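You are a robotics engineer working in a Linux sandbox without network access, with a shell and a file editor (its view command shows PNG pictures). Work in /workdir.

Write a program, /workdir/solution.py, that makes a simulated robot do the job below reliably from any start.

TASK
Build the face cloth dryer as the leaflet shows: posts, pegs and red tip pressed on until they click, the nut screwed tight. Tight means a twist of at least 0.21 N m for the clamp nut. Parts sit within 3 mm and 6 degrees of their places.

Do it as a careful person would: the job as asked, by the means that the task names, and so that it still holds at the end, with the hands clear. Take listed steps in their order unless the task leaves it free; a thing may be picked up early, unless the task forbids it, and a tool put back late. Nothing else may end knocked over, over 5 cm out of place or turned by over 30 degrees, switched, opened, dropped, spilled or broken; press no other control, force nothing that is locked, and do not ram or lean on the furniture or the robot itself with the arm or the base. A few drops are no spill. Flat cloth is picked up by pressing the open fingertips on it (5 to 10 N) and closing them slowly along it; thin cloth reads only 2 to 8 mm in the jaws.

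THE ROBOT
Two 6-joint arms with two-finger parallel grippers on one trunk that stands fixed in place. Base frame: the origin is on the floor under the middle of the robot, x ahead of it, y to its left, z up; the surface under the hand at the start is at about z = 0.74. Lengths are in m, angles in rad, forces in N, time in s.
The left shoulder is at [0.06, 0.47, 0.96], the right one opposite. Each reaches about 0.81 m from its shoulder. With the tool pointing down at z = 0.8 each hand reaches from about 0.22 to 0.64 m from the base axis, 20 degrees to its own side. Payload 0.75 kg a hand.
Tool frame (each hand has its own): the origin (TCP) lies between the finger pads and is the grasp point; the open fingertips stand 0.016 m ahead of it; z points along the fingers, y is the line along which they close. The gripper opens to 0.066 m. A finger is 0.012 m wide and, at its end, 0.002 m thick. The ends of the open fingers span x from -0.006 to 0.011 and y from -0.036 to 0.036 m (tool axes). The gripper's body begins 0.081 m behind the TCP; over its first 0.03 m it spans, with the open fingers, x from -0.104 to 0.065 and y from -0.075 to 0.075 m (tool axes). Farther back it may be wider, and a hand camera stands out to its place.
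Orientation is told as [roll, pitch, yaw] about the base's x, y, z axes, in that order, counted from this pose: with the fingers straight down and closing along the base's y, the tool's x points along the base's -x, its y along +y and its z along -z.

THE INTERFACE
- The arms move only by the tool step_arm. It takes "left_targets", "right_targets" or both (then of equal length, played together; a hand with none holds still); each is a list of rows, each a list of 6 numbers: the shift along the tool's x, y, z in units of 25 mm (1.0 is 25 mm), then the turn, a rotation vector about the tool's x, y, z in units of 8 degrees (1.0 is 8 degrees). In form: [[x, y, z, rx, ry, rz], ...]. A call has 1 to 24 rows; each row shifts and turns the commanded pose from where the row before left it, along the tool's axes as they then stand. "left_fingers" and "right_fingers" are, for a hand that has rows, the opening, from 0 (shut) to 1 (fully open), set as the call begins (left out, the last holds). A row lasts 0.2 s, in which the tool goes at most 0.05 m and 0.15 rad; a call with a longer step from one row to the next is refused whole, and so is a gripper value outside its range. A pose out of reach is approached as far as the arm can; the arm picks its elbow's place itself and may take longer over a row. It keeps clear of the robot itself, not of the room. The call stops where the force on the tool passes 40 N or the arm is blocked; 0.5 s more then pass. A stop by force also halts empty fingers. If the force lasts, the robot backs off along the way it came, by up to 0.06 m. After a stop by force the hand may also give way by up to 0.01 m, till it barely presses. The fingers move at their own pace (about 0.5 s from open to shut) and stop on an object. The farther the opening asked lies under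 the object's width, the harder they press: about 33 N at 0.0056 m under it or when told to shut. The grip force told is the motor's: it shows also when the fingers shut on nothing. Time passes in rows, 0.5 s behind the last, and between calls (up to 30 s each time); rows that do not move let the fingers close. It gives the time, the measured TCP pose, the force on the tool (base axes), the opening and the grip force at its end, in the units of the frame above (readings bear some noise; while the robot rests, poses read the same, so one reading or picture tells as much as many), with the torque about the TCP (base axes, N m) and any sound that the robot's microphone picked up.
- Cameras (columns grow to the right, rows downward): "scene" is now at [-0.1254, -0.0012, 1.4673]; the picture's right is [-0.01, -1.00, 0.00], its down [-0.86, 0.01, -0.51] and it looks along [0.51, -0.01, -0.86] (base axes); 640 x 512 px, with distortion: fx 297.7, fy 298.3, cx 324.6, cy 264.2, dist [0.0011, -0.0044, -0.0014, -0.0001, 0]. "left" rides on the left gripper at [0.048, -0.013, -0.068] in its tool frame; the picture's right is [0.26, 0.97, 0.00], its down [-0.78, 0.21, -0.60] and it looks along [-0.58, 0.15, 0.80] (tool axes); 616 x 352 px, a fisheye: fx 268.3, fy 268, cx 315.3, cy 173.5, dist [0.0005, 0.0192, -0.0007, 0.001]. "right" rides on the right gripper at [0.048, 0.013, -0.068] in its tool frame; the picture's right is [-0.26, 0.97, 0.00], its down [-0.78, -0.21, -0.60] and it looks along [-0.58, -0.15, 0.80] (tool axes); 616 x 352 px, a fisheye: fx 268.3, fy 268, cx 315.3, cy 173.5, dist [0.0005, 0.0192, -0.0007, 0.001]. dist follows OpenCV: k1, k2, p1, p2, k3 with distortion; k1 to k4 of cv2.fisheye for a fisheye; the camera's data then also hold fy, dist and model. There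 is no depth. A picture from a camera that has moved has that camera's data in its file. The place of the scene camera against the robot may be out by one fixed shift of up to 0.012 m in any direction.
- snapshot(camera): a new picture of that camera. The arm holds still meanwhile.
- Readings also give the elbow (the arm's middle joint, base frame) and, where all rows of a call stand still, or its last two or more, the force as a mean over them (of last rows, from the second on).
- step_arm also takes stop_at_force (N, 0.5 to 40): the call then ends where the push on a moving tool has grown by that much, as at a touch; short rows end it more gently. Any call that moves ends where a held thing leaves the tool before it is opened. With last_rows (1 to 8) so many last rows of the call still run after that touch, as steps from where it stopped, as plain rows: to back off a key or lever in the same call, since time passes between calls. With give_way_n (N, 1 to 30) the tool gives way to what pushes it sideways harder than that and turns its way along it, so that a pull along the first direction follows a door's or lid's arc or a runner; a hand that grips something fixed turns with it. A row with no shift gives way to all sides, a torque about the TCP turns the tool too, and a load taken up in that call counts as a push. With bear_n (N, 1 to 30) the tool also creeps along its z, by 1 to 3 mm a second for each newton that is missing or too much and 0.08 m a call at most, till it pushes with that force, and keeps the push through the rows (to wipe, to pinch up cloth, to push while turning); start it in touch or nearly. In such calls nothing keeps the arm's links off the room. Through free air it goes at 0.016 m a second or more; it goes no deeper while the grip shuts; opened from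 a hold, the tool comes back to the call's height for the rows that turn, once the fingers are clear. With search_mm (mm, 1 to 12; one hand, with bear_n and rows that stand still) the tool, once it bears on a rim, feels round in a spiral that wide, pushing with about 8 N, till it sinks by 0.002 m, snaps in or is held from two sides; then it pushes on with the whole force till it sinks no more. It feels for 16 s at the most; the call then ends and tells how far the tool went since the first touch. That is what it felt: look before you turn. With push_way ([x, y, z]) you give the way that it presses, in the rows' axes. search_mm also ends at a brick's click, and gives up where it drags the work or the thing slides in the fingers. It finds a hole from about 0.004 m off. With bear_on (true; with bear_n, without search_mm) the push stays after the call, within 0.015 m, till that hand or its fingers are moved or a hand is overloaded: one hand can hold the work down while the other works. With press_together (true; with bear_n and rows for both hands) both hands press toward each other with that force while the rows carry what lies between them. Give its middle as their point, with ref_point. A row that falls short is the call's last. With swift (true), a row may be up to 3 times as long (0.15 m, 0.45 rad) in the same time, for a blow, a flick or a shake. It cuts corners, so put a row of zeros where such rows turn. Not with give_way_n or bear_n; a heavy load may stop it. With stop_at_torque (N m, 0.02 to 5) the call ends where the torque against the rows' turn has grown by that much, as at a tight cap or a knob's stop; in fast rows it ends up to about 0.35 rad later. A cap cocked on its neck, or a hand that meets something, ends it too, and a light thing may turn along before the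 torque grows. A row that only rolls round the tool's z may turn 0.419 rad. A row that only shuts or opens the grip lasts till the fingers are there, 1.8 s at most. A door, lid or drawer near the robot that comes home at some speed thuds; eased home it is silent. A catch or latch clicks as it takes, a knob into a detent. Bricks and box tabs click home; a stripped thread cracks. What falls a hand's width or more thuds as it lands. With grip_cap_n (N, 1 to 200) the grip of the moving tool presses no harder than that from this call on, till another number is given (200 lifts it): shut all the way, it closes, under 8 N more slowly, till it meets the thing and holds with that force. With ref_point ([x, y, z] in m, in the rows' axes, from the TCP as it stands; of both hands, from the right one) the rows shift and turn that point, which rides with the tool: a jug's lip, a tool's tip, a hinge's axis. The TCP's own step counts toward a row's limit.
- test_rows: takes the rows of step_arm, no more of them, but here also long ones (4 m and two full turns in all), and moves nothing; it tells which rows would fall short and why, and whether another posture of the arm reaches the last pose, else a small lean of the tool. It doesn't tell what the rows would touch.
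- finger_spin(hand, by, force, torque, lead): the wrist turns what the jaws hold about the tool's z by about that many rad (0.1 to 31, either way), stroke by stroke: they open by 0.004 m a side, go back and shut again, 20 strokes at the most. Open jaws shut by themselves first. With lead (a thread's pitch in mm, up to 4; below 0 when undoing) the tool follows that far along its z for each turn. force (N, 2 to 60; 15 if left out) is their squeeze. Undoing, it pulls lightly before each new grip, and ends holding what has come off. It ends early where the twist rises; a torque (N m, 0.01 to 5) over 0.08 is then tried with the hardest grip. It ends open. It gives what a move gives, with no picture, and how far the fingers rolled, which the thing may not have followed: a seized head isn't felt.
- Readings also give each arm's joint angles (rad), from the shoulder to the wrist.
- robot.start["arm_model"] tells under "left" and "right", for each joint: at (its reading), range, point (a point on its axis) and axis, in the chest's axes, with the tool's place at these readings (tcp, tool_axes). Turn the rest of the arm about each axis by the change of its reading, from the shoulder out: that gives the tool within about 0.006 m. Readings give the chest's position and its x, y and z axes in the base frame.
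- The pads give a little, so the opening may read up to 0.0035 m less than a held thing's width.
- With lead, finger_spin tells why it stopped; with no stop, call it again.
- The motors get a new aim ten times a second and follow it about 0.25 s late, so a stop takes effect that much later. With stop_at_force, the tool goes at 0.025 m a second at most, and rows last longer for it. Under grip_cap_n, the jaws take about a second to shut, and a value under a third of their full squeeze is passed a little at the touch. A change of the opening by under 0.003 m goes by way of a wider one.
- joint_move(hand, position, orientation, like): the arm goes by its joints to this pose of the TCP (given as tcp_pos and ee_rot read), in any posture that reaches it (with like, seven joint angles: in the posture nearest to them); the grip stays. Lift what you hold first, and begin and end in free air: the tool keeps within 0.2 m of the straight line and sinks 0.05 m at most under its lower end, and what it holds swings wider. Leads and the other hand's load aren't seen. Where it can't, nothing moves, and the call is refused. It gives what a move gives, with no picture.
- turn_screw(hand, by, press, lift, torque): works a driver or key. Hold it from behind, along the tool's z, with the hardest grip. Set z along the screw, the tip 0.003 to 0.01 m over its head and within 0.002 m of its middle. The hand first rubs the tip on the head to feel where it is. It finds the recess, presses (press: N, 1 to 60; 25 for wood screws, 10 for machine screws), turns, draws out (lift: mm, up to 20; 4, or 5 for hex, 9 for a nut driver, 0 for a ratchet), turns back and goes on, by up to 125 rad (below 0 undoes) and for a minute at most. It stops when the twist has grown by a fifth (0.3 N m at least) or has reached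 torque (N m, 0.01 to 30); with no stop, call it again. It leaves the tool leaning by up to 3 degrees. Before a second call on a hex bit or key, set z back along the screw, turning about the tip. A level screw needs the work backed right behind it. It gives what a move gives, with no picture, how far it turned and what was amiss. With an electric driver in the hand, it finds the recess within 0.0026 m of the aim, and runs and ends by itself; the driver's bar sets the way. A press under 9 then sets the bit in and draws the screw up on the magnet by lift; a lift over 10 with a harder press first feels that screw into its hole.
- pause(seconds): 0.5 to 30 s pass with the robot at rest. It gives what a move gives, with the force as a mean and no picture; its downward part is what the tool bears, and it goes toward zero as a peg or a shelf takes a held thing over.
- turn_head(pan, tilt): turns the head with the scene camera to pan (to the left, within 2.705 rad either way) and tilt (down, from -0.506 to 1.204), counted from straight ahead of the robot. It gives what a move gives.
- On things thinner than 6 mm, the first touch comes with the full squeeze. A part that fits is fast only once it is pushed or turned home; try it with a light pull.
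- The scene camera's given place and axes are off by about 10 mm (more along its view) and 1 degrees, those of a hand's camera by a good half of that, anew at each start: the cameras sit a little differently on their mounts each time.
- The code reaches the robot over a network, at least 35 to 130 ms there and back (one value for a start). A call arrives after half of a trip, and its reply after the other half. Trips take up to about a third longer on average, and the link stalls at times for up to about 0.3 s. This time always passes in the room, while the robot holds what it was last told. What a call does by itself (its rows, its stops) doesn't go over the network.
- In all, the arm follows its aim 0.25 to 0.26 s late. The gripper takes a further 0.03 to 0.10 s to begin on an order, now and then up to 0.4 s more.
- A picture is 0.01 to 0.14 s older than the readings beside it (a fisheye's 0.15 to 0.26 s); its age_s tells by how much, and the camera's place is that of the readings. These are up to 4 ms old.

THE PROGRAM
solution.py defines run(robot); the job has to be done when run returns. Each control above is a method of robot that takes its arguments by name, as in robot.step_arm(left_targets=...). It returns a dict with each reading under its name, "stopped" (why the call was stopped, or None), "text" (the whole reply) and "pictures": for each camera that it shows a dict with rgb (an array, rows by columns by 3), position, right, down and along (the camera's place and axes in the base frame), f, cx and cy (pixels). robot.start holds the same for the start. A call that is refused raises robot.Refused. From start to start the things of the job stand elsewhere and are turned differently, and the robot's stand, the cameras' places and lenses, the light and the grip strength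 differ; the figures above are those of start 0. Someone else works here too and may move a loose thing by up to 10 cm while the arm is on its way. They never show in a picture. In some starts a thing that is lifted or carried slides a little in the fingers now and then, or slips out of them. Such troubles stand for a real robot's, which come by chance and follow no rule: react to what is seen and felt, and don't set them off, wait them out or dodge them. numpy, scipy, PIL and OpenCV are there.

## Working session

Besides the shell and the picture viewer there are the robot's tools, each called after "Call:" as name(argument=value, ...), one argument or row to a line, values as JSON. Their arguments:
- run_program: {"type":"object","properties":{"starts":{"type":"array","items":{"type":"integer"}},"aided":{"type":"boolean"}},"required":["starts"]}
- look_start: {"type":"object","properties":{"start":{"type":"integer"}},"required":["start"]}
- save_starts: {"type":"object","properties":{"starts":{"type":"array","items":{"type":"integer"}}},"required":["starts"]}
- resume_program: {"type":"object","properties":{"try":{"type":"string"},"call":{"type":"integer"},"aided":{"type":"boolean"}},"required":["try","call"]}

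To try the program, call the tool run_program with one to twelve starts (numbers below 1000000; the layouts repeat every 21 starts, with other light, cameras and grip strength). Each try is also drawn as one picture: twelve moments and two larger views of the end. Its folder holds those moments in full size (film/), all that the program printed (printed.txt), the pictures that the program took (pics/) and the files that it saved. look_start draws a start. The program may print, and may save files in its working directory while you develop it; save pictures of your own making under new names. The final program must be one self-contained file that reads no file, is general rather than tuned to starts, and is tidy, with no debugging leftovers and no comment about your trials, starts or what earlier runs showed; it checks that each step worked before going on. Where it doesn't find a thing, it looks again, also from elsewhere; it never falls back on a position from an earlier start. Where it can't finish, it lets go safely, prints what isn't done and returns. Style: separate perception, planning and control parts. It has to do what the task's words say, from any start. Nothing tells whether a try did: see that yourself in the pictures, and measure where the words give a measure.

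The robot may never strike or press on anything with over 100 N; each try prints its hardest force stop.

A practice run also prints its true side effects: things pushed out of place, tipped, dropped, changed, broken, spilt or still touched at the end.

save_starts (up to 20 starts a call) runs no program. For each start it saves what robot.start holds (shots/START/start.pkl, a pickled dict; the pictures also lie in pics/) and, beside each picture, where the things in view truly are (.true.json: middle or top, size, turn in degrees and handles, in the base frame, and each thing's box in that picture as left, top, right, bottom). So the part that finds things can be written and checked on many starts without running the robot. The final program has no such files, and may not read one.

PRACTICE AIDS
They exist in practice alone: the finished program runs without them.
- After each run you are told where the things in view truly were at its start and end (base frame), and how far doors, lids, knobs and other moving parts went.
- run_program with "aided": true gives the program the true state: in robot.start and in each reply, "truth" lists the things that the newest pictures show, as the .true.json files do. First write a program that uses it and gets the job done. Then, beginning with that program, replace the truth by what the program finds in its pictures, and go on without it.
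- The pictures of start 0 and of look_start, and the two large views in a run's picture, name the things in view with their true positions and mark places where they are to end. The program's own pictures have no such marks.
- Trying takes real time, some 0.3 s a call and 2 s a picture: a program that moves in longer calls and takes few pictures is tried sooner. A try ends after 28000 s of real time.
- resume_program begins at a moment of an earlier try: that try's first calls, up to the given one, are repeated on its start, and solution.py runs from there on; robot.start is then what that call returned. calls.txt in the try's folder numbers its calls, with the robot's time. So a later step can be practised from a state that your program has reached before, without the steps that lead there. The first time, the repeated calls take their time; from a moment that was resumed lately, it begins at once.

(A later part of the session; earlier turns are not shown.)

```bash
cd /workdir; cat src/j_scout.py; cat src/g_parts.py
```

```text
# ======================================================================
# Looking: taking pictures where they are needed, and keeping the world up to date
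# ======================================================================

def held_doubt(hand):
    """How far a held part may lie from where it is thought to: it can slide on the pads and turn between them."""
    tool = hand.tool
    to_middle = about_origin(apply(tool, FINGERTIP) - hand.load.middle)
    return to_middle @ spread([3, 1, 3], [4, 8, 2.5], tool[:3, :3]) @ to_middle.T


class Scout:
    SURE, PLAIN = 0.45, 0.57

    def __init__(self, link, world, planner, mover, rng):
        self.link, self.world, self.planner, self.mover, self.rng = link, world, planner, mover, rng
        self.overview = None
        self.lenses = {hand: Picture(link.robot.start["pictures"][hand.name], hand.rig, hand.joints, WIDE_OPEN)
                       for hand in world.hands}

    def _layer(self, height):
        """An obstacle that stands for all that may lie on the table unseen."""
        return Body("unseen", slab_shape(0, 700, 0, 1500, -20, height), pose=self.world.table.pose)

    def _corners(self):
        world = self.world
        return (np.array([world.front_edge - 0.01, world.table.pose[1, 3] + 0.02]),
                np.array([world.rack.middle[0] + 0.27, world.board.middle[1] + 0.3]))

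    def survey(self):
        """Find the boards, learn the errors of both arms and their cameras, and find every part."""
        world = self.world
        for hand in world.hands:
            self.mover.travel(hand, hand.rest, WIDE_OPEN, [self._layer(150)], may_send_away=False)
        self.overview = self._find_furniture()
        pictures = self._tour(*self._corners(), 16)
        self._calibrate(pictures, self.overview)
        self._find(pictures, *self._corners())
        every = [body for body in world.things(world.leaflet) if body.colour]
        Fit(pictures, {body: spread(3, 5) if isinstance(body, Part) else spread([3, 3, 0.3], [0.1, 0.1, 1]) for body in every},
            world.things(*every), rigs=[hand.rig for hand in world.hands]).run((), (2, 1.5, 1.2))
        if self.missing():
            self._search(*self._corners(), 12)

    def _find_furniture(self):
        world = self.world
        for pan, tilt in ((-0.1, 0.95), (-0.1, 0.8), (0.1, 1.05)):
            self.link.call("turn_head", pan=pan, tilt=tilt)
            picture = self.link.scene_picture()
            balance_white(picture.rig, [picture], world.height)
            boards = self._boards_in(picture)
            if not boards:
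                continue
            world.board.pose, world.rack.pose = (board.pose for board in boards)
            world.leaflet.pose = find_leaflet(picture, world.leaflet.shape, world.height, world.rack.pose)
            corner = self._table_corner([picture])
            if corner is not None and world.leaflet.pose is not None:
                world.set_table(corner @ shift(y=15 * MM))
                self._expect_posts()
                return picture
        raise Trouble("the table and its two boards are not to be seen")

    def _boards_in(self, picture):
        """Copies of the board and of the rack, placed where the picture shows them; none if it does not."""
        world = self.world
        boards = [body.moved(middle @ shift(*-body.shape.middle[:2]))
                  for body, middle in zip((world.board, world.rack), find_boards(picture, world.height) or ())]
        if boards:
            Fit([picture], {body: spread([12, 12, 0.5], [0.1, 0.1, 2]) for body in boards}, steady=True).run((8, 5, 3), (2, 1.5))
        return boards

    def _table_corner(self, pictures):
        """The frame at the table's near right corner, or None."""
        x, y, z = *self.world.rack.pose[:2, 3], self.world.height
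        front = find_table_edge(pictures, shift(x - 0.08, y, z), (-0.3, 0.6))
        side = find_table_edge(pictures, frame(rz(np.pi / 2), (x, y - 0.42, z)), (-0.4, 0.04))
        return None if front is None or side is None else front @ shift(y=apply(inv(front), side[:3, 3])[1])

    def _expect_posts(self):
        for name, y in (("short post", 0.0), ("threaded post", -60 * MM)):
            self.world.parts[name][0].pose = self.world.board.pose @ frame(rz(np.pi / 2), (0, y, 0))

    def _tour(self, low, high, count):
        """Pictures of a stretch of the table, from the hands that hold nothing."""
        world, unseen = self.world, [self._layer(55)]
        hands = [hand for hand in world.hands if not hand.load]
        cells = grid([*low, world.height], [*high, world.height], max(np.max(high - low) / 45, 0.01)).reshape(-1, 3)
        pictures = []
        for hand, postures in self.planner.survey_views(hands, self.lenses, cells, count, world.obstacles() + unseen).items():
            for q in postures:
                try:
                    self.mover.make_room(hand, [q])
                    self.mover.travel(hand, q, WIDE_OPEN, unseen)
                    pictures.append(self.link.picture(hand))
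                except Trouble as trouble:
                    print("a view is left out:", trouble)
            if postures:
                self.mover.rest(hand)
        return pictures

    def _calibrate(self, pictures, overview):
        """Fit the rigs to the fingers and the boards, then the other fixed things to the pictures."""
        world, rigs = self.world, [hand.rig for hand in self.world.hands]
        for rig in rigs:
            own = [picture for picture in pictures if picture.rig is rig]
            balance_white(rig, own, world.height)
            Fit(own[:4], {}, rigs=[rig], steady=True).run((40, 25, 15, 8), (4, 3, 2))
            for picture in own:
                picture.refresh()
            balance_white(rig, own, world.height)
        boards = {body: spread([15, 15, 0.3], [0.1, 0.1, 2]) for body in (world.board, world.rack)}
        Fit(pictures, boards, rigs=rigs).run((50, 35, 20, 12, 8, 5), (4, 3, 2, 1.5, 1.2))
        Fit(pictures, {world.leaflet: spread([20, 20, 0.5], [0.1, 0.1, 3])}, steady=True).run((25, 15, 8, 4), (3, 2))
        Fit([overview], {body: spread(0.1, 0.01) for body in boards}, rigs=[overview.rig], steady=True).run((12, 8, 5, 3), (2, 1.5))
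        corner = self._table_corner(pictures + [overview])
        if corner is not None:
            world.set_table(corner)
        self._expect_posts()
        for name in ("short post", "threaded post"):
            post = world.parts[name][0]
            Fit(best_pictures(pictures, post, 5), {post: spread([1.5, 1.5, 0.7], [1, 1, 2])}, world.things(post)).run()
        for lens in self.lenses.values():
            lens.refresh()

    def _find(self, pictures, low, high):
        """Look for all parts that have no known place."""
        world = self.world
        finder = Finder(pictures, world.things(), world.height, self.rng)
        for name in ("foot", "dish", "hub", "cover", "coupler", "red tip", "nut", "peg", "arm"):
            missing = [part for part in world.parts[name] if part.pose is None]
            if missing:
                near = np.maximum(low, [world.front_edge + 0.01, -9]) if missing[0].colour == "dark" else low
                finder.find(missing, near, high, upright=missing[0].kind.stands)

    def missing(self):
        return [part for parts in self.world.parts.values() for part in parts if part.pose is None]

    def _search(self, low, high, count):
        """Look for the missing parts on a stretch of the table, from new viewpoints."""
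        low, high = np.maximum(low, self._corners()[0]), np.minimum(high, self._corners()[1])
        if (high > low).all():
            note(" search", [part.name for part in self.missing()], low, high)
            self._find(self._tour(low, high, count), low, high)

    def _follow_boards(self):
        """If someone has moved a board, measure it anew, with all that lay on it."""
        world = self.world
        for hand in world.hands:
            self.mover.rest(hand)
        picture = self.link.scene_picture(self.overview.rig)
        for board, seen in zip((world.board, world.rack), self._boards_in(picture)):
            change, others = seen.pose @ inv(board.pose), world.built()
            corners = apply(board.pose, board.shape.corners[-1])
            note(" board", board.name, np.abs(apply(change, corners) - corners).max(), support([picture], seen, others), support([picture], board, others))
            if np.abs(apply(change, corners) - corners).max() < 12 * MM or (
                    support([picture], seen, others)[0] < support([picture], board, others)[0] + 0.1):
                continue
            lying = world.loose(*(hand.load for hand in world.hands))
            riders = [part for part in lying if ground_at(part.middle[None], [board], 0.0)[0]]
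            for body in [board] + riders:
                body.pose = change @ body.pose
            low, high = board.middle[:2] - 0.22, board.middle[:2] + 0.22
            pictures = self._tour(np.maximum(low, self._corners()[0]), high, 10)
            Fit(pictures, {board: spread([8, 8, 0.3], [0.1, 0.1, 1.5])}, steady=True).run((20, 12, 8, 5), (3, 2, 1.5, 1.2))
            for part in riders:
                part.pose = board.pose @ inv(seen.pose) @ part.pose
            for part in lying:
                if part.colour and (np.abs(part.middle - board.middle) < 0.21).all():
                    part.pose = None
            self._find(pictures, np.maximum(low, self._corners()[0]), high)

    def search_missing(self, wanted):
        """Look for parts that were just lost, first near by; and all over the table if none of the wanted name is at hand."""
        world = self.world
        lost = [part for part in self.missing() if part.last_seen is not None]
        if lost or not any(hand.load for hand in world.hands):
            self._follow_boards()
        for part in lost:
            if part.pose is None:
                self._search(part.last_seen[:2] - 0.14, part.last_seen[:2] + 0.14, 5)
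            part.last_seen = None
        spare = [part for part in world.parts[wanted] if part.pose is not None and not part.parent]
        if not spare or world.foot.pose is None or any(part.pose is None for part in lost):
            self._search(*self._corners(), 12)

    def measure(self, pictures, doubts, anchor=0, reconsider=False):
        """Fit bodies to the pictures, exactly so in one picture's frame; tell how well each is confirmed."""
        others = self.world.things(*(member for body in doubts for member in body.members))
        Fit(pictures, doubts, others, anchor=pictures[anchor], jitter=7).lock_on(self.rng).run((), (1.5, 1.2, 1.2))
        for body in doubts:
            if reconsider and body.shape.spine is not None:
                Judge(pictures, body, others).reconsider(body)
            if body.shape.symmetry == 6 and len(body.members) == 1:
                body.pose = body.pose @ frame(rz(turn_of_holes(pictures, body, others + list(doubts))))
        return [support(pictures, body, others + list(doubts))[0] for body in doubts]

    def measure_crown(self, pictures):
        """Measure the threaded post with all that it carries, which turns a little in its joints."""
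        post = self.world.parts["threaded post"][0]
        crown = together(self.world.above(post))
        share, = self.measure(pictures, {crown: spread([3, 3, 2], [1, 1, 8])})
        note("  crown %.2f" % share, fmt(offset(crown.pose, post.pose)))
        if share > 0.8 * self.SURE:
            self.world.correct(post, crown.pose)

    def watch(self, hand, points, acting, postures):
        """Bring a hand to where it sees these points, clear of the acting hand in all those postures."""
        world = self.world
        sweep = [body for q in postures for body in acting.bodies(q)]
        blockers = acting.bodies(postures[0]) + [body for body in world.things(acting.load) if body.middle[2] > 0.8]
        eye = (acting.rig.tool(postures[0]) @ acting.rig.mount)[:3, 3]
        q = self.planner.best_view(hand, points, blockers, world.obstacles() + sweep, (10, 55), [eye])
        try:
            if q is not None:
                self.mover.travel(hand, q, WIDE_OPEN, may_send_away=False)
        except Trouble:
            return False
        return q is not None


# ======================================================================
# Planning: the parts, how they are held and where they go
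# ======================================================================

def pinch(centre, closing, width, tilts, depths, lever=0.0, along=None):
    """Grasps that close on a spot, with the tool tilted about the closing line from pointing down.

    Depths tell how far the fingertips reach past the spot, in mm. The lever tells, in mm, how far a
    push along the joint's axis passes the grip; it is None where the grip is unfit for joining.
    """
    down = along if along is not None else -EZ if abs(closing[2]) < 0.5 else EX
    grasps = []
    for tilt, depth, flip in product(tilts, depths, (1, -1)):
        z, y = rot(np.multiply(closing, tilt * DEG)) @ down, np.multiply(closing, flip)
        pose = frame(np.c_[np.cross(y, z), y, z], np.multiply(centre, MM)) @ shift(*(EZ * depth * MM - FINGERTIP))
        flaw = np.inf if lever is None else lever / 30 + 0.25 * (1 + z[2])
        grasps.append((pose, width * MM, 0.5 * ramp(depth, 5, 0) ** 2, flaw))
    return grasps


def round_pinch(height, width, depths, turns=1):
    return [grasp for k in range(turns) for grasp in
            pinch((0, 0, height), rz(k * np.pi / 3 / turns) @ EY, width, (0, 10, 20, 30, 40, 50, 60), depths)]


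ALL_ROUND = range(0, 360, 15)


def leaning_pinch(centre, closing, along, width, height):
    """Weak grasps on the edges of a bar, for when the tool has to lean across it."""
    grasps = []
    for lean in np.array([-22, -12, 12, 22]) * DEG:
        across = width * np.cos(lean) + height * abs(np.sin(lean))
        grasps += [(pose, wide, 0.5 + 2 * abs(lean), flaw) for pose, wide, _, flaw in
                   pinch(centre, rot(along * lean) @ closing, across, ALL_ROUND, (0,), lever=None, along=along)]
    return grasps


def arm_grasps():
    grasps = pinch((1, 0, 5), EY, 8.6, ALL_ROUND, (1, 3.5), lever=1)
    for x in (18, 32, 46, 60, 74, 84):
        grasps += pinch((x, 0, 5), EY, 8.6, ALL_ROUND, (1, 3.5), lever=None)
        grasps += pinch((x, 0, 5), EZ, 9.9, ALL_ROUND, (1, 3), lever=x if x < 40 else None)
    grasps += pinch((0, 0, -8), EY, 9.6, ALL_ROUND, (1, 3.5), lever=None) + pinch((0, 0, -9), EX, 11.1, ALL_ROUND, (1, 3.5), lever=None)
    grasps += pinch((94.4, 0, 16.5), EX, 6.6, ALL_ROUND, (0.5, 2.5), lever=None)
    return grasps + [grasp for x in (20, 48, 76) for grasp in leaning_pinch((x, 0, 5), EZ, EX, 9.9, 8.6)]


def peg_grasps():
    grasps = pinch((0, 0, 8), EY, 14.9, ALL_ROUND, (1, 4), lever=0) + pinch((7.6, 0, 8), EX, 30.3, ALL_ROUND, (1, 4), lever=3)
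    for z, thick in ((-27, 9.8), (-16, 11)):
        grasps += pinch((16, 0, z), EX, thick, ALL_ROUND, (1, 4), lever=None)
        grasps += pinch((16, 0, z), EY, 10.4, ALL_ROUND, (1, 4), lever=None)
    grasps += pinch((16, 0, 22), EX, 15, ALL_ROUND, (1, 4), lever=None) + pinch((-1, 0, 6.85), EZ, 13.7, ALL_ROUND, (1, 3), lever=None)
    return grasps + leaning_pinch((16, 0, -18), EX, EZ, 11, 10.3)


def nut_grasps():
    """Only grips along the wrist's axis can turn it."""
    aslant = [(*grasp[:3], np.inf) for grasp in round_pinch(8.5, 31, (1.5, 4))]
    return aslant + [(pose @ shift(FINGERTIP[0]), *rest) for pose, *rest in pinch((0, 0, 8.5), EY, 31, (0,), (5,))]


def post_grasps(heights):
    return [grasp for z in heights for grasp in pinch((0, 0, z), EX, 19, range(0, 105, 15), (7,), lever=z / 15)]


class Kind:
    """A sort of part. It meets its counterpart at `entry` over its seat and is clear of it at `clear`."""

    GAP = 4.5 * MM

    def __init__(self, shape, colour, grasps, entry=0.0, clear=None, clicks=False, stands=True, spare=20, slack=2.5):
        self.shape, self.colour, self.clicks, self.stands = shape, colour, clicks, stands
        self.entry, self.clear = entry * MM, (clear or entry) * MM
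        self.lift, self.slack = self.clear + spare * MM, slack * MM
        self.cloud = Cloud(np.vstack(shape.skins(max(2.5 * MM, shape.radius / 14))), 0.0)
        poses, widths, weakness, flaws = (np.array(column) for column in zip(*grasps))
        fits = self._fits(poses, widths)
        self.grips, self.widths, self.weakness, self.flaws = poses[fits], widths[fits], weakness[fits], flaws[fits]
        self.partners = {}

    def _fits(self, poses, widths):
        """Whether the fingers can come round the part to each pose and close to that width."""
        itself = [Body("", self.shape, pose=np.eye(4))]
        fits = gripper_room(poses, widths + 2 * MM, itself) > -0.5 * MM
        for back in (0, 0.012, 0.03):
            fits[fits] = gripper_room(poses[fits] @ shift(z=-back), widths[fits] + 2 * self.GAP, itself) > 2 * MM
        return fits

    @cached_property
    def approaches(self):
        """The ways to take the part from the table: tool frames, widths, costs and the grips that they end in.

        Beside the grips themselves, the fingers may straddle a bar askew: it swings into line as they close.
        """
        ways = [(self.grips, self.widths, self.weakness, np.arange(len(self.grips)))]
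        if self.shape.spine is not None:
            tips, steep = apply_each(self.grips, FINGERTIP), np.abs(self.grips[:, 1, 2])
            on_spine = apply(inv(self.shape.spine), tips)
            across = np.abs(self.grips[:, :3, 1] @ self.shape.spine[:3, 2]) < 0.1
            plain = (np.linalg.norm(on_spine[:, :2], axis=1) < 2 * MM) & across & (steep > 0.6) & (steep < 0.9)
            for angle in np.array([-50, -25, 25, 50]) * DEG:
                left = np.flatnonzero(plain)
                for width in np.arange(16, 50, 3) * MM:
                    poses = np.array([shift(*tips[i]) @ frame(ry(angle), ry(angle) @ -tips[i]) @ self.grips[i] for i in left]).reshape(-1, 4, 4)
                    fits = self._fits(poses, np.full(len(left), width))
                    ways.append((poses[fits], np.full(fits.sum(), width), self.weakness[left[fits]] + 0.5 + abs(angle), left[fits]))
                    left = left[~fits]
        return [np.concatenate(column) for column in zip(*ways)]

    def flaw_of(self, grip):
        """The flaw of the listed grip that is most like this one."""
        grips = (self.shape.copies[:, None] @ self.grips).reshape(-1, 4, 4)
        apart = np.linalg.norm(apply_each(grips, FINGERTIP) - apply(grip, FINGERTIP), axis=1) / 0.03
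        return self.flaws[np.argmin(apart + np.linalg.norm(grips[:, :3, :3] - grip[:3, :3], axis=(1, 2))) % len(self.grips)]


class Part(Body):
    def __init__(self, name, kind):
        super().__init__(name, kind.shape, kind.colour)
        self.kind = kind
        self.parent = self.seat = self.last_seen = self.fault = None
        self.failures = self.doubts = 0

    def lose(self):
        self.last_seen, self.pose, self.parent = self.middle, None, None


def make_parts():
    """The parts by name."""
    kinds = {
        "foot": Kind(foot_shape(), "dark", round_pinch(24, 29.2, (8,), 4)),
        "dish": Kind(dish_shape(), "teal", round_pinch(13, 39.5, (2, 4, 5.2)), 24),
        "short post": Kind(short_post_shape(), None, post_grasps((50, 75, 100)), 22, clicks=True, stands=False),
        "coupler": Kind(coupler_shape(), "teal", round_pinch(22, 26.8, (7,), 4), 16, clicks=True),
        "threaded post": Kind(threaded_post_shape(), None, post_grasps((40, 62, 84)), 16, clicks=True, stands=False),
        "hub": Kind(hub_shape(), "white", round_pinch(29, 28, (3, 6), 4), 34.4, 70.4),
        "arm": Kind(arm_shape(), "teal", arm_grasps(), 15.9, stands=False),
        "cover": Kind(cover_shape(), "white", round_pinch(10, 36.4, (2.5, 5)), 30.1, 39.4, slack=4),
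        "nut": Kind(nut_shape(), "dark", nut_grasps(), 23.4, spare=13),
        "red tip": Kind(tip_shape(), "red", round_pinch(9, 17, (2, 5)), 10, clicks=True),
        "peg": Kind(peg_shape(), "yellow", peg_grasps(), 10.9, clicks=True, stands=False),
    }
    return {name: [Part(name, kind) for _ in range(6 if name in ("arm", "peg") else 1)] for name, kind in kinds.items()}


# The leaflet's steps: each part, the part that it goes on, and its seats there.
STEPS = [
    ("dish", "foot", [shift(z=12 * MM)]),
    ("short post", "foot", [shift(z=14 * MM)]),
    ("coupler", "short post", [shift(z=117 * MM)]),
    ("threaded post", "coupler", [shift(z=22 * MM)]),
    ("hub", "threaded post", [shift(z=91.6 * MM)]),
    ("arm", "hub", [frame(rz(k * np.pi / 3)) @ shift(28.3 * MM, 0, 20 * MM) for k in range(6)]),
    ("cover", "threaded post", [shift(z=122.6 * MM)]),
    ("nut", "threaded post", [shift(z=138.6 * MM)]),
    ("red tip", "threaded post", [shift(z=152 * MM)]),
    ("peg", "arm", [shift(94.4 * MM, 0, 9.7 * MM)]),
]
```

```bash
cd /workdir/dev; python fv.py 026_start2 287 291 && echo ok
```

```text
ok
```

View /workdir/v/a.png

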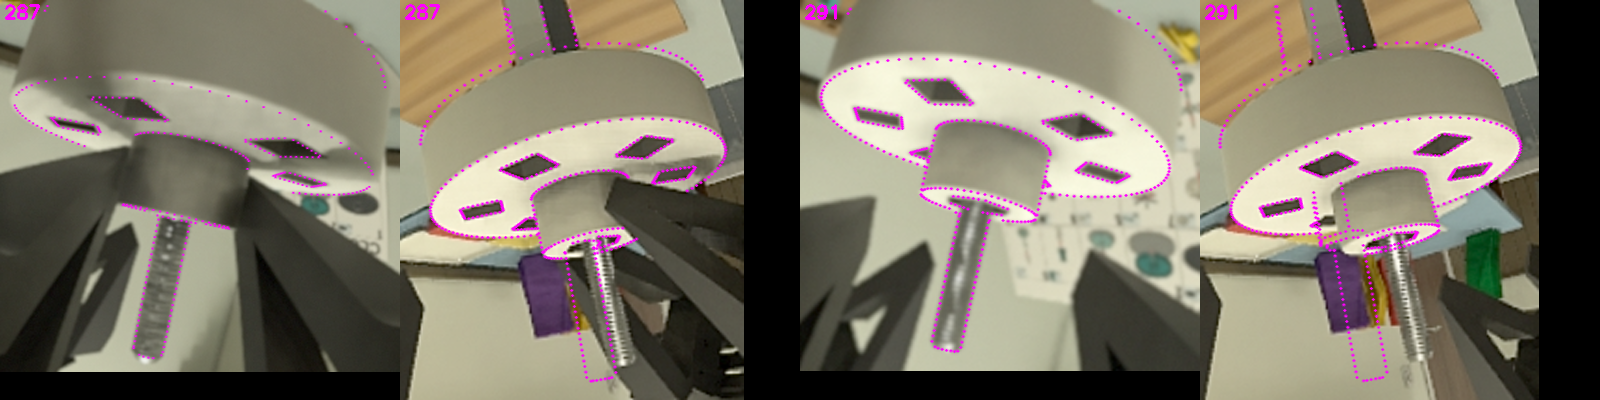

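```bash
cd /workdir; cat src/h_planner.py
```

```text
# ======================================================================
# Planning: grasps, routes, places and viewpoints
# ======================================================================

class Trouble(Exception):
    """A step did not go as planned."""


class World:
    """What is known of the table and of the things on it."""

    def __init__(self, hands):
        self.hands, self.parts = hands, make_parts()
        self.height = 0.74
        self.stand = Body("robot's stand", slab_shape(-300, 190, -700, 700, -300, 0), pose=shift(z=0.85))
        self.table = Body("table", slab_shape(0, 900, 0, 1800, -60, 0))
        self.wall = Body("wall", slab_shape(-700, 900, -200, -30, -100, 900))
        self.neighbour = Body("next table", slab_shape(0, 900, 1270, 1800, 0, 110))
        self.set_table(shift(0.25, -0.59, self.height))
        self.board, self.rack = Body("board", board_shape(), "wood"), Body("rack", rack_shape(), "wood")
        self.leaflet = Body("leaflet", leaflet_shape(), "white")
        self.foot = self.parts["foot"][0]
        self.surveyed = self.foot_placed = False
        self.imagined = []

    def set_table(self, corner):
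        """Place the table by its near right corner, with the wall on its right and the next table on its left."""
        self.table.pose = self.wall.pose = self.neighbour.pose = corner
        self.front_edge = corner[0, 3] + corner[0, 1] * (-0.1 - corner[1, 3])

    def things(self, *without):
        """All that has a known place, but for the robot and the bare table."""
        every = [self.board, self.rack, self.leaflet] + [part for parts in self.parts.values() for part in parts]
        return [body for body in every if body.pose is not None and body not in without]

    def obstacles(self, *without):
        return [self.table, self.stand, self.wall, self.neighbour] + self.imagined + self.things(*without)

    def finished(self, site):
        """The bodies of the dryer as it will stand at this site, by name."""
        bodies = {"foot": [self.foot.moved(frame(self.foot.pose[:3, :3], site))]}
        for name, under, seats in STEPS:
            bodies[name] = [self.parts[name][0].moved(parent.pose @ seat) for parent in bodies[under] for seat in seats]
        return bodies

    @contextmanager
    def imagining(self, dryer, name):
        """Take the dryer as an obstacle, as far as it will be built when the last part of this name is fetched."""
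        names = list(dryer)[:list(dryer).index(name) + (len(dryer[name]) > 1)]
        self.imagined = [body for earlier in names for body in dryer[earlier]]
        try:
            yield
        finally:
            self.imagined = []

    def built(self):
        return [self.foot] + [part for parts in self.parts.values() for part in parts if part.parent]

    def above(self, part):
        """A part of the dryer and all that it carries."""
        return [part] + [body for other in self.built() if other.parent is part for body in self.above(other)]

    def correct(self, part, pose):
        """Give a part of the dryer a new pose. What it carries follows, and a post draws along what is under it."""
        twist, upper = offset(pose, part.pose), self.above(part)
        change = nudge(shift(*part.pose[:3, 3]), twist) @ shift(*-part.pose[:3, 3])
        drawn = shift(*twist[:3] * (part.name != "arm"))
        for body in self.built():
            body.pose = (change if body in upper else drawn) @ body.pose

    def open_steps(self):
        """The leaflet's steps that are not done: the part's name, and the free places for it."""
        steps = []
        for name, under, seats in STEPS:
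            places = [(parent, seat) for parent in self.parts[under] for seat in seats if not any(
                part.parent is parent and np.allclose(part.seat[:3, 3], seat[:3, 3], atol=MM) for part in self.parts[name])]
            steps += [(name, places)] if places else []
        return steps

    def loose(self, *without):
        return [body for body in self.things(self.foot, *without) if isinstance(body, Part) and not body.parent]


class Choices:
    """For each grip of a kind, the cheapest way to take it up or to set it down with one hand."""

    def __init__(self, hand, poses, costs, postures, gaps):
        """costs, postures and gaps have a row for each pose of the part and a column for each grip."""
        self.hand, self.which = hand, costs.argmin(0)
        column = np.arange(costs.shape[1])
        self.poses, self.costs = poses[self.which], costs[self.which, column]
        self.postures, self.gaps = postures[self.which, column], gaps[self.which, column]


class Planner:
    HOVER, LIFT, BACK = 55 * MM, 35 * MM, 35 * MM
    HANDOVER, REGRASP = 0.9, 1.2

    def __init__(self, world, rng):
        self.world, self.rng = world, rng

    def _choices(self, hand, poses, grips, widths, lift, back, rate):
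        """Rate all reachable pairs of pose and grip, with the fingers well apart or, failing that, less."""
        tools = (poses[:, None] @ grips).reshape(-1, 4, 4)
        widths = np.tile(widths, len(poses))
        postures, strain = hand.postures(tools, raised(tools, lift), tools @ shift(z=-back))
        live = np.flatnonzero(np.isfinite(strain) & (apply_each(tools, EZ * -0.14)[:, 2] > self.world.height + 0.04))
        live = live[hand.link_room(postures[live], self.world.obstacles(*self.world.loose()), 5 * MM) > 0]
        costs, gaps = np.full(len(tools), np.inf), np.zeros(len(tools))
        for gap, extra in ((Kind.GAP, 0.0), (2.3 * MM, 0.5)):
            cost = strain[live] + extra + rate(tools[live], widths[live], gap)
            better = cost < costs[live]
            costs[live[better]], gaps[live[better]] = cost[better], gap
            live = live[cost > strain[live] + 0.5]
        shape = (len(poses), len(grips))
        return Choices(hand, poses, costs.reshape(shape), postures.reshape(*shape, 6), gaps.reshape(shape))

    @staticmethod
    def _rate(checks):
        """Add up penalties for lack of room. Each check: tools, openings, obstacles, least and ample room."""
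        cost = np.zeros(len(checks[0][0]))
        for tools, openings, obstacles, least, ample, weight in checks:
            live = np.flatnonzero(np.isfinite(cost))
            room = gripper_room(tools[live], openings[live], obstacles, ample)
            cost[live] += np.where(room > least, weight * ramp(room, ample, least) ** 2, np.inf)
        return cost

    def pickings(self, hand, part, pose=None):
        """The ways to pick the part up from where it lies, or from another pose."""
        kind, pose = part.kind, part.pose if pose is None else pose
        loose = self.world.loose(part)
        firm = self.world.obstacles(part, *loose)

        def rate(tools, widths, gap):
            wide = widths + 2 * gap
            return self._rate([(tools, wide, firm, 0.6 * MM, 1.2 * MM, 0.2), (tools, widths, firm, 0.4 * MM, 0.5 * MM, 0),
                               (tools @ shift(z=-5 * MM), wide, firm, 0.6 * MM, 4 * MM, 1),
                               (tools, wide, loose, -3 * MM, 3 * MM, 3), (tools, widths, loose, -3 * MM, 1 * MM, 2)] +
                              [(trip, wide, firm + loose, -1 * MM, 4 * MM, 1) for trip in
                               (tools @ shift(z=-15 * MM), tools @ shift(z=-30 * MM), raised(tools, 15 * MM))] +
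                              [(trip, wide, firm + loose, 4 * MM, 10 * MM, 0.5) for trip in
                               (tools @ shift(z=-self.HOVER), raised(tools, self.LIFT))])

        tools, widths, costs, _ = kind.approaches
        choices = self._choices(hand, pose @ kind.shape.copies, tools, widths, self.LIFT, self.HOVER, rate)
        under_another = kind.cloud.room(raised(pose, 6 * MM)[None], loose, 0.0)[0] < -1.5 * MM
        choices.costs += costs + 2.0 * under_another
        return choices

    def placings(self, hand, part, goals, joining, held=False):
        """The ways to join the part, or to put it down, at any of the goals; for the grip in hand or for all."""
        kind, obstacles = part.kind, self.world.obstacles(part)
        if held:
            grips, widths, flaws = hand.grip[None], np.array([hand.width]), np.array([kind.flaw_of(hand.grip)])
        else:
            grips, widths, flaws = kind.grips, kind.widths, kind.flaws + 0.5 * kind.weakness
        flaws = flaws if joining else np.zeros(len(grips))
        lift = kind.lift if joining else self.LIFT
        least, ample = (1.5 * MM, 6 * MM) if joining else (-1 * MM, 0)

        def rate(tools, widths, gap):
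            wide = widths + 2 * gap
            return self._rate([(tools, wide, obstacles, least, ample, 0.6)] +
                              [(trip, wide, obstacles, 2 * MM, 6 * MM, 0.4) for trip in
                               (tools @ shift(z=-15 * MM), raised(tools, lift / 2))] +
                              [(trip, wide, obstacles, 4 * MM, 10 * MM, 0.4) for trip in
                               (tools @ shift(z=-self.BACK), raised(tools, lift))])

        poses = (np.array(goals)[:, None] @ kind.shape.copies).reshape(-1, 4, 4)
        usable = np.where(np.isfinite(flaws)[:, None, None], grips, np.nan)
        choices = self._choices(hand, poses, usable, widths, lift, self.BACK, rate)
        choices.costs += flaws
        choices.which //= len(kind.shape.copies)
        return choices

    @staticmethod
    def partners(kind, grip, width):
        """For each grip of the kind, the cost of sharing the part with this one, and the best copy of it."""
        grips = (kind.shape.copies[:, None] @ kind.grips).reshape(-1, 4, 4)
        wide = np.tile(kind.widths + 2 * kind.GAP, len(kind.shape.copies))
        cost = np.where(grips[:, :3, 2] @ grip[:3, 2] < 0.5, 0.0, np.inf)
        for mine, theirs in ((0, 0), (0, 0.025), (0.025, 0)):
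            live = np.flatnonzero(np.isfinite(cost))
            room = gripper_room(grips[live] @ shift(z=-theirs), wide[live],
                                gripper_bodies(grip @ shift(z=-mine), width + 2 * kind.GAP), 12 * MM)
            cost[live] = np.maximum(cost[live], np.where(room > 4 * MM, 0.6 * ramp(room, 12 * MM, 4 * MM), np.inf))
        cost = cost.reshape(-1, len(kind.grips))
        return cost.min(0), cost.argmin(0)

    def prospects(self, part, goals):
        """For each hand and grip, the cost of joining the part with at most 0, 1 and 2 handovers on the way."""
        kind, hands = part.kind, self.world.hands
        levels = [{hand: self.placings(hand, part, goals, joining=True).costs for hand in hands}]
        for _ in range(0 if kind.stands else 2):
            level = {hand: costs.copy() for hand, costs in levels[-1].items()}
            for hand in hands:
                onward = levels[-1][hand.other] + kind.weakness
                for i in varied(kind.grips, onward, 14):
                    if i not in kind.partners:
                        kind.partners[i] = self.partners(kind, kind.grips[i], kind.widths[i])[0]
                    np.minimum(level[hand], self.HANDOVER + kind.partners[i] + onward[i], out=level[hand])
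            levels.append(level)
        return levels

    def best_pick(self, parts, onward, poses=None):
        """Of all parts, hands and grips the cheapest, counting the way onward: cost, part, choices, grip."""
        options = [(np.inf, None, None, None)]
        for part, pose in zip(parts, poses or [None] * len(parts)):
            for hand in self.world.hands:
                if np.isfinite(onward[hand]).any():
                    choices = self.pickings(hand, part, pose)
                    total = choices.costs + onward[hand][part.kind.approaches[3]] + part.failures * self.rng.random(len(choices.costs)) * 0.5
                    options.append((total.min() + 0.3 * part.failures, part, choices, total.argmin()))
        return min(options, key=lambda option: option[0])

    def spots(self, part, rate, keep_off=()):
        """For one free place after another, best first by their rating, the poses in which the part may rest there."""
        world, shape, cloud = self.world, part.shape, part.kind.cloud
        boards = [world.board, world.rack]
        others = world.things(part, *boards) + list(keep_off)
        places = apply(world.table.pose, grid([0.03, 0.05 + shape.radius, 0], [0.5, 1.08 - shape.radius, 0], 0.012).reshape(-1, 3))
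        places[:, 2] = ground_at(places, boards, world.height)
        room = np.min([body.shape.distance(apply(inv(body.pose), places + EZ * height))
                       for body in others for height in (4 * MM, 12 * MM)], 0)
        score = np.where(room > 0.02, rate(places) + 0.5 * ramp(room - shape.radius, 0.045, 0), np.inf)
        corners = np.vstack(shape.corners) - shape.middle
        lying = shape.rests[:1] if part.kind.stands else shape.rests[1:3]
        turns = [rz(yaw) @ R for R in lying for yaw in np.arange(0, 360, 30 if shape.symmetry == 1 else 360) * DEG]
        rests = np.array([frame(R, -EZ * (corners @ R[2]).min()) for R in turns])
        outlines = corners @ rests[:, :3, :3].transpose(0, 2, 1) * (1 + 8 * MM / shape.radius)
        for i in np.argsort(score)[:np.isfinite(score).sum()]:
            if np.isfinite(score[i]):
                around = places[i] + outlines
                level = (ground_at(around, boards, world.height) == places[i, 2]) & (around[..., 0] > world.front_edge + 0.01)
                poses = shift(*places[i]) @ rests[level.all(1)] @ shift(*-shape.middle)
                poses = poses[cloud.room(raised(poses, 8 * MM), boards, 8 * MM) > 7 * MM]
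                poses = poses[cloud.room(poses, others, 15 * MM) > 14 * MM]
                if len(poses):
                    score[np.linalg.norm(places - places[i], axis=1) < 0.04] = np.inf
                    yield list(poses)

    def handy_spots(self, part, hand, site, keep_off=()):
        """Free places that are easy for this hand, not far from the part and not near the dryer's site."""
        def rate(places):
            reach = np.linalg.norm((places - hand.shoulder)[:, :2], axis=1)
            from_site, from_part = (np.linalg.norm((places - point)[:, :2], axis=1) for point in (site, part.middle))
            return 8 * np.abs(reach - 0.42) + 2 * ramp(from_site, 0.3, 0.1) + from_part

        return self.spots(part, rate, keep_off)

    def best_move(self, part, poses):
        """The cheapest way for one hand to take the part to one of these poses: cost, choices, grip."""
        ends = {hand: self.placings(hand, part, poses, joining=False).costs for hand in self.world.hands}
        imagined, self.world.imagined = self.world.imagined, []
        cost, _, choices, i = self.best_pick([part], ends)
        self.world.imagined = imagined
        return cost, choices, i

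    def ferry_spots(self, part, onward):
        """Free places, best first, from which a hand can take the part onward; and what that costs."""
        receiver = min(onward, key=lambda hand: onward[hand].min())
        near_part = np.linalg.norm((part.middle - receiver.shoulder)[:2]) < 0.7

        def rate(places):
            far = [np.linalg.norm((places - hand.shoulder)[:, :2], axis=1) for hand in (receiver, receiver.other)]
            return 3 * ramp(far[0], 0.48, 0.75) ** 2 + (0.2 if near_part else 2) * ramp(far[1], 0.5, 0.75) ** 2

        spots = list(islice(self.spots(part, rate), 8))
        costs = [self.best_pick([part], onward, poses[:1])[0] for poses in spots]
        return [(costs[i], spots[i]) for i in np.argsort(costs) if np.isfinite(costs[i])]

    def meeting(self, giver, grip, count=8000):
        """Postures of both hands for a handover to this grip, or None."""
        world, taker, part = self.world, giver.other, giver.load
        poses = np.tile(np.eye(4), (count, 1, 1))
        poses[:, :3, :3] = Rotation.random(count, self.rng).as_matrix()
        poses[:, :3, 3] = self.rng.uniform([world.front_edge + 0.1, -0.25, world.height + 0.1],
                                           [world.front_edge + 0.28, 0.25, world.height + 0.45], (count, 3))
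        poses = poses @ shift(*-part.shape.middle)
        mine, theirs = poses @ giver.grip, poses @ grip
        (given, cost), (taken, strain) = (hand.postures(tools, tools @ shift(z=-self.HOVER))
                                          for hand, tools in ((giver, mine), (taker, theirs)))
        cost = cost + strain + 1.5 * poses[:, 2, 3] + 0.05 * np.abs(given - giver.joints).max(1)
        best = np.argsort(np.nan_to_num(cost, nan=np.inf))[:min(300, np.isfinite(cost).sum())]
        obstacles = world.obstacles(part)
        for hand, q in ((giver, given), (taker, taken)):
            best = best[hand.room(q[best], obstacles, 31 * MM) > 30 * MM]
        for i in best:
            if min(giver.link_room(given[i], taker.bodies(taken[i]), 0.02)[0],
                   taker.link_room(taken[i], giver.bodies(given[i]), 0.02)[0]) > 0.01:
                return given[i], taken[i]
        return None

    def views(self, hand, targets, distances, elevations, obstacles, margin):
        """Random free postures, one try for each target, from which the camera looks at it; and their strain."""
        count, mount = len(targets), hand.rig.mount
        bearing = np.arctan2(*(targets - hand.shoulder)[:, 1::-1].T)
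        angles = self.rng.uniform([-1.3, -1.7, -np.pi], [1.3, 0.5, np.pi], (count, 3)) + bearing[:, None] * EX
        tools = np.tile(np.eye(4), (count, 1, 1))
        tools[:, :3, :3] = Rotation.from_euler("ZYZ", angles + [0, np.pi, 0]).as_matrix()
        sight = tools[:, :3, :3] @ mount[:3, :3] @ unit([0, -0.2, 1])
        eyes = targets - sight * self.rng.uniform(*distances, (count, 1))
        tools[:, :3, 3] = eyes - tools[:, :3, :3] @ mount[:3, 3]
        steep = np.arcsin(-sight[:, 2]) / DEG
        postures, strain = hand.postures(tools[(steep > elevations[0]) & (steep < elevations[1])])
        postures, strain = postures[np.isfinite(strain)], strain[np.isfinite(strain)]
        free = hand.room(postures, obstacles, margin + MM) > margin
        return postures[free], strain[free]

    def best_view(self, hand, points, blockers, obstacles, elevations=(15, 60), unlike=()):
        """A posture from which the camera sees most of these points, across the sights from other eyes; or None."""
        middle = points.mean(0)
        near = 0.1 + np.ptp(points, axis=0).max() / 3
        postures, strain = self.views(hand, np.tile(middle, (1200, 1)), (near, near + 0.1), elevations, obstacles, 22 * MM)
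        eyes = (hand.tools(postures) @ hand.rig.mount)[:, :3, 3]
        cost = 0.4 * strain + 0.12 * np.abs(postures - hand.joints).max(1) + 4 * np.linalg.norm(eyes - middle, axis=1)
        for eye in unlike:
            cost += 0.8 * (unit(eyes - middle) @ unit(eye - middle)) ** 2
        best = np.argsort(cost)[:40]
        hidden = np.array([hidden_share(points, eyes[i], blockers) for i in best])
        return postures[best[np.argmin(cost[best] + 2 * hidden)]] if len(best) else None

    def survey_views(self, hands, lenses, cells, count, obstacles):
        """For each hand a round of varied postures; together they see each cell from several sides."""
        options = []
        for hand in hands:
            targets = cells[self.rng.integers(len(cells), size=1500)]
            postures, strain = self.views(hand, targets, (0.2, 0.33), (42, 80), obstacles, 30 * MM)
            for q, cost, camera in list(zip(postures, strain, hand.tools(postures) @ hand.rig.mount))[:250]:
                seen, lens = apply(inv(camera), cells), lenses[hand]
                sharp = np.minimum(1, (0.26 / np.linalg.norm(seen, axis=1)) ** 2.5)
                options.append((hand, q, cost, camera, lens.lookup(lens.clear, lens.pixels(seen)) * sharp))
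        rounds, covering = {hand: [] for hand in hands}, np.zeros(len(cells))
        if not options:
            return rounds
        sights, turns = np.array([o[4] for o in options]), np.array([o[3][:3, :3] for o in options])
        appeal = np.exp(-0.4 * np.array([o[2] for o in options]))
        for _ in range(count):
            best = np.argmax(appeal * (np.exp(-covering / 1.5) * (1 - np.exp(-sights / 1.5))).sum(1))
            hand, q = options[best][:2]
            rounds[hand].append(q)
            covering += sights[best]
            alike = ramp((turns * turns[best]).sum((1, 2)), 1.8, 3)
            appeal *= np.where([o[0] is hand for o in options], 0.9 - 0.45 * alike, 1)
        return {hand: shortest_round(hand.joints, postures) for hand, postures in rounds.items()}

    def foot_site(self):
        """Where the foot should stand: one hand must reach straight down onto the nut, and the other come near."""
        world = self.world
        left, right = world.board.middle[1], world.rack.middle[1]
        places = grid([world.front_edge + 0.07, right, 0], [0.65, left, 0], 2 * MM).reshape(-1, 3) + EZ * world.height
        places = np.vstack([places, world.foot.pose[:3, 3]])
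        reach = np.sort([np.linalg.norm((places - hand.shoulder)[:, :2], axis=1) for hand in world.hands], 0)
        cost = 12 * np.maximum(reach[0] - 0.475, 0) + 100 * np.maximum(reach[0] - 0.495, 0) + 2 * reach[1] - 0.7 * (places[:, 1] > 0)
        cost += 20 * np.maximum(world.front_edge + 0.09 - places[:, 0], 0)
        for board in (world.board, world.rack):
            beside = np.abs(apply(inv(board.pose), places[:-1]) - board.shape.middle) - (board.shape.high - board.shape.middle)
            cost[:-1] += np.where(np.linalg.norm(np.maximum(beside[:, :2], 0), axis=1) > 0.088, 0, 50)
        cost[-1] -= 0.3
        return places[cost.argmin()]


def varied(grips, costs, count):
    """The indices of some cheap grips that differ from each other."""
    costs, chosen = costs.copy(), []
    while len(chosen) < count and np.isfinite(costs.min()):
        i = costs.argmin()
        chosen.append(i)
        apart = np.linalg.norm(grips[:, :3, 2] - grips[i, :3, 2], axis=1) + np.linalg.norm(grips[:, :3, 3] - grips[i, :3, 3], axis=1) / 0.04
        costs += 0.3 * ramp(apart, 0.9, 0.2)
        costs[i] = np.inf
    return chosen


def shortest_round(start, postures):
    """The postures in an order that keeps the way from the start short."""
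    ordered, left = [start], list(postures)
    while left:
        ordered.append(left.pop(int(np.argmin([np.abs(q - ordered[-1]).max() for q in left]))))
    return ordered[1:]


def hidden_share(points, eye, blockers):
    hidden = np.zeros(len(points), bool)
    for body in blockers:
        back = inv(body.pose)
        hidden |= body.shape.hides(apply(back, points), apply(back, eye))
    return hidden.mean()
```

```bash
cd /workdir; sed -n '/^class Fit/,$p' src/d_vision.py; grep -n "def together" -A14 src/a_geometry.py src/c_shapes.py; cat dev/fv.py
```

```text
class Fit:
    """A joint least-squares fit of bodies, and if asked of the rigs, to the edges in some pictures.

    Each body comes with the covariance of its pose, about its middle. Each picture may be off its
    rig's prediction by a small jitter, but for the anchor, in whose frame the result is then exact.
    """

    JITTER = np.array([0.3 * MM] * 3 + [0.1 * DEG] * 3)
    SAMPLES_WORTH = 60

    def __init__(self, pictures, doubts, others=(), rigs=(), anchor=None, steady=False, jitter=1):
        self.pictures, self.bodies, self.others, self.rigs = list(pictures), list(doubts), list(others), list(rigs)
        self.first_poses = [self._centred(body) for body in self.bodies]
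        blocks = [np.linalg.inv(doubts[body]) for body in self.bodies]
        self.loose = [] if steady else [p for p in self.pictures if p is not anchor]
        blocks += [np.diag((jitter * self.JITTER) ** -2)] * len(self.loose)
        blocks += [np.diag(rig.sigma ** -2) for rig in self.rigs]
        ends = np.cumsum([len(block) for block in blocks])
        self.columns = {id(thing): np.arange(end - len(block), end)
                        for thing, block, end in zip(self.bodies + self.loose + self.rigs, blocks, ends)}
        self.prior = block_diag(*blocks)
        self.information = self.prior
        self.unmatched = []

    @staticmethod
    def _centred(body):
        return frame(body.pose[:3, :3], body.middle)

    def _measure(self, picture, shape, pose, colour, reach, blockers, known=None):
        edges = Edges(picture, shape, pose, blockers, outline_only=colour is not None, known=known)
        if len(edges) < 6:
            return None
        if colour is None:
            found, weight = picture.find_edges(edges.pixels, edges.normals, reach)
        else:
            inside = picture.colour(colour)
            outside = picture.colour("table") if colour == "wood" else 1 - inside
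            found, weight = picture.find_border(edges.pixels, edges.normals, reach, inside, outside,
                                                picture.clear if known is None else known)
        return edges, found, weight * min(1.0, self.SAMPLES_WORTH / len(edges))

    def _terms(self, reach, by_colour):
        """Per picture and body: the unknowns concerned, their effects, the offsets found, their weights."""
        for picture in self.pictures:
            rig_moves = picture.rig.sensitivity(picture.joints_read) if picture.rig in self.rigs else None
            for body in self.bodies:
                if (by_colour and body.colour is None) or (picture, body) in self.unmatched:
                    continue
                blockers = in_the_way(picture, body, self.bodies + self.others)
                seen = self._measure(picture, body.shape, body.pose, body.colour if by_colour else None, reach, blockers)
                if seen:
                    edges, found, weight = seen
                    columns, effects = [self.columns[id(body)]], [edges.response(body.middle)]
                    if picture in self.loose:
                        columns.append(self.columns[id(picture)])
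                        effects.append(-edges.response(picture.tool[:3, 3]))
                    if rig_moves:
                        columns.append(self.columns[id(picture.rig)])
                        effects.append(-edges.response(np.zeros(3)) @ rig_moves[1])
                    yield np.concatenate(columns), np.hstack(effects), found, weight
            if rig_moves and picture.rig.chain:
                yield from self._finger_terms(picture, rig_moves, reach, by_colour)

    def _finger_terms(self, picture, rig_moves, reach, by_colour):
        for side in finger_frames(picture.opening):
            seen = self._measure(picture, FINGER, picture.tool @ side, "dark" if by_colour else None,
                                 reach, (), picture.in_lens)
            if seen:
                edges, found, weight = seen
                effects = edges.response(np.zeros(3)) @ (rig_moves[0] - rig_moves[1])
                yield self.columns[id(picture.rig)], effects, found, weight / len(self.pictures)

    def _step(self, reach, by_colour):
        terms = list(self._terms(reach, by_colour))
        drift = [offset(self._centred(body), first) for body, first in zip(self.bodies, self.first_poses)]
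        drift = np.concatenate(drift + [p.jitter for p in self.loose] + [rig.errors for rig in self.rigs])
        step = np.zeros(len(drift))
        for scale in reach * np.array([0.7, 0.4, 0.3, 0.3]):
            self.information, pull = self.prior.copy(), -self.prior @ drift
            for columns, effects, found, weight in terms:
                misfit = (found - effects @ step[columns]) / scale
                weighted = effects.T * (weight / (1 + misfit ** 2) ** 2 / max(0.35 * reach, 0.4) ** 2)
                self.information[np.ix_(columns, columns)] += weighted @ effects
                pull[columns] += weighted @ found
            step = np.linalg.solve(self.information, pull)
        self._take(step)

    def _take(self, step):
        for body in self.bodies:
            body.pose = nudge(self._centred(body), step[self.columns[id(body)]]) @ shift(*-body.shape.middle)
        for picture in self.loose:
            picture.jitter = picture.jitter + step[self.columns[id(picture)]]
        for rig in self.rigs:
            rig.errors = rig.errors + step[self.columns[id(rig)]]

    def lock_on(self, rng):
        """Match each body in each picture in turn, searching as widely as the earlier matches leave room."""
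        self.unmatched = list(product(self.pictures, self.bodies))
        for picture in self.pictures:
            for body in self.bodies:
                self.unmatched.remove((picture, body))
                edges = Edges(picture, body.shape, body.pose, in_the_way(picture, body, self.bodies + self.others))
                if len(edges) < 12:
                    continue
                relative = np.zeros((6, len(self.prior)))
                relative[:, self.columns[id(body)]] = np.eye(6)
                if picture in self.loose:
                    relative[:, self.columns[id(picture)]] = -about_origin(picture.tool[:3, 3] - body.middle)
                gain = np.linalg.solve(self.information, relative.T)
                doubt = relative @ gain
                twist = best_twist(picture, edges, body, doubt + spread(0.3, 0.3), rng)
                self._take(gain @ np.linalg.solve(doubt, twist))
                self.run((), (2, 1.5))
        return self

    def run(self, by_colour=(), by_edges=(3, 2, 1.5, 1.2)):
        """Steps with these reaches in pixels: first to the borders of colours, then to all edges."""
        for reach in by_colour:
            self._step(reach, True)
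        for reach in by_edges:
            self._step(reach, False)
        return self

    def covariance(self, body):
        columns = self.columns[id(body)]
        return np.linalg.inv(self.information)[np.ix_(columns, columns)]


def turn_of_holes(pictures, body, others):
    """By how much a body with six-sided holes is turned from its pose, where a picture shows that plainly; else 0."""
    turns, plainest = np.arange(0, 60, 4) * DEG, (0.45, 0.0)
    for picture in pictures:
        blockers, scores = in_the_way(picture, body, others), []
        for turn in turns:
            edges = Edges(picture, body.shape, body.pose @ frame(rz(turn)), blockers)
            rim = body.shape.kind[edges.index] == 1
            if rim.sum() < 18:
                break
            scores.append(picture.alignment(edges.pixels[rim], edges.normals[rim]))
        else:
            phase = np.angle((scores - np.min(scores)) ** 3 @ np.exp(6j * turns))
            plainest = max(plainest, (np.ptp(scores) * (max(scores) > 0.75), phase / 6))
    return plainest[1]


def support(pictures, body, others=()):
    """The share of a body's visible edges that the pictures confirm, and how many were visible."""
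    confirmed = visible = 0
    for picture in pictures:
        edges = Edges(picture, body.shape, body.pose, in_the_way(picture, body, others))
        if len(edges):
            found, weight = picture.find_edges(edges.pixels, edges.normals, 1.5)
            weight = weight * (np.abs(found) < 0.8)
            if body.colour not in (None, "white", "wood"):
                within = picture.lookup(picture.colour(body.colour), edges.pixels - 2 * edges.normals)
                weight = weight * np.where(edges.outline, ramp(within, 0.1, 0.4), 1)
            confirmed, visible = confirmed + weight @ edges.shares(body.middle) * len(edges), visible + len(edges)
    return confirmed / max(visible, 1), visible
"""usage: fv.py RUN n1 n2 ... [z=size] : draws the fits that ended at these call numbers"""
from harness import *
def fits(d):
    f=open(d+'/fits.pkl','rb'); out=[]
    while True:
        try: out.append(pickle.load(f))
        except EOFError: return out
def rundir(r): return glob.glob('/workdir/runs/%s*'%r)[0]
class Replay:
    def __init__(s,r):
        s.d=rundir(r); s.L=load(s.d); s.F=fits(s.d)
        ck=glob.glob(s.d+'/ck_*.pkl'); st=s.L[0][2]
        n0=int(open(s.d+'/n0').read()) if os.path.exists(s.d+'/n0') else int(open(s.d+'/notes.txt').read().split()[0][1:])
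        s.n0=n0; s.B=Builder(Fake(pickle.load(open('/workdir/shots/0/start.pkl','rb'))))
        s.parts=[p for ps in s.B.world.parts.values() for p in ps]
    def call(s,n): return s.L[n-s.n0]
    def fit(s,n,when='after'):
        f=next(f for f in s.F if f['n']==n); restore(s.B,f[when]); H=s.B.world.hands; pics=[]
        for h,q,op,jit in f['pics']:
            m=n
            while H[h].name not in s.call(m)[2].get('pictures',{}): m-=1
            p=Picture(s.call(m)[2]['pictures'][H[h].name],H[h].rig,q,op,H[h].other.bodies())
            if when=='after': p.jitter=jit
            pics.append(p)
        bodies=[s.parts[i] for i in f['doubts']]
        for k,i in enumerate(f['doubts']):
            if i in f.get('groups',{}):
                bodies[k]=together([s.parts[m] for m in f['groups'][i][0]])
                if when=='after': bodies[k].pose=f['groups'][i][1]
        return f,pics,bodies
if __name__=='__main__':
    R=Replay(sys.argv[1]); o=dict(a.split('=') for a in sys.argv[2:] if '=' in a); ims=[];lab=[]
    for n in [int(a) for a in sys.argv[2:] if '=' not in a]:
        f,pics,bodies=R.fit(n,'before' if o.get('redo') else o.get('when','after'))
        if o.get('redo'):
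            old=[b.pose for b in bodies]; t=time.time(); r=R.B.scout.measure(pics,dict(zip(bodies,f['doubts'].values())),**f['k'])
            print(n,np.round(f['r'],2),np.round(r,2),*[np.round(offset(b.pose,T)/([MM]*3+[DEG]*3),1) for b,T in zip(bodies,old)],'%.1fs'%(time.time()-t))
        for p in pics:
            box='auto'
            if 'w' in o:
                c=p.project(apply(bodies[0].pose,np.array(eval(o.get('at','[0,0,0]')))*MM)[None])[0].astype(int); w=int(o['w'])//2
                c=np.clip(c,w,p.size-w); box=(c[0]-w,c[1]-w,c[0]+w,c[1]+w)
            if o.get('full'): box=None
            ims.append(draw(p,[] if o.get('raw') else bodies,float(o.get('z',400)),box,gamma=float(o.get('g',.7)),others=R.B.world.things(*[m for b in bodies for m in b.members])+bodies)); lab.append(n)
    mosaic(ims,int(o.get('c',4)),'/workdir/v/a.png',lab)
```

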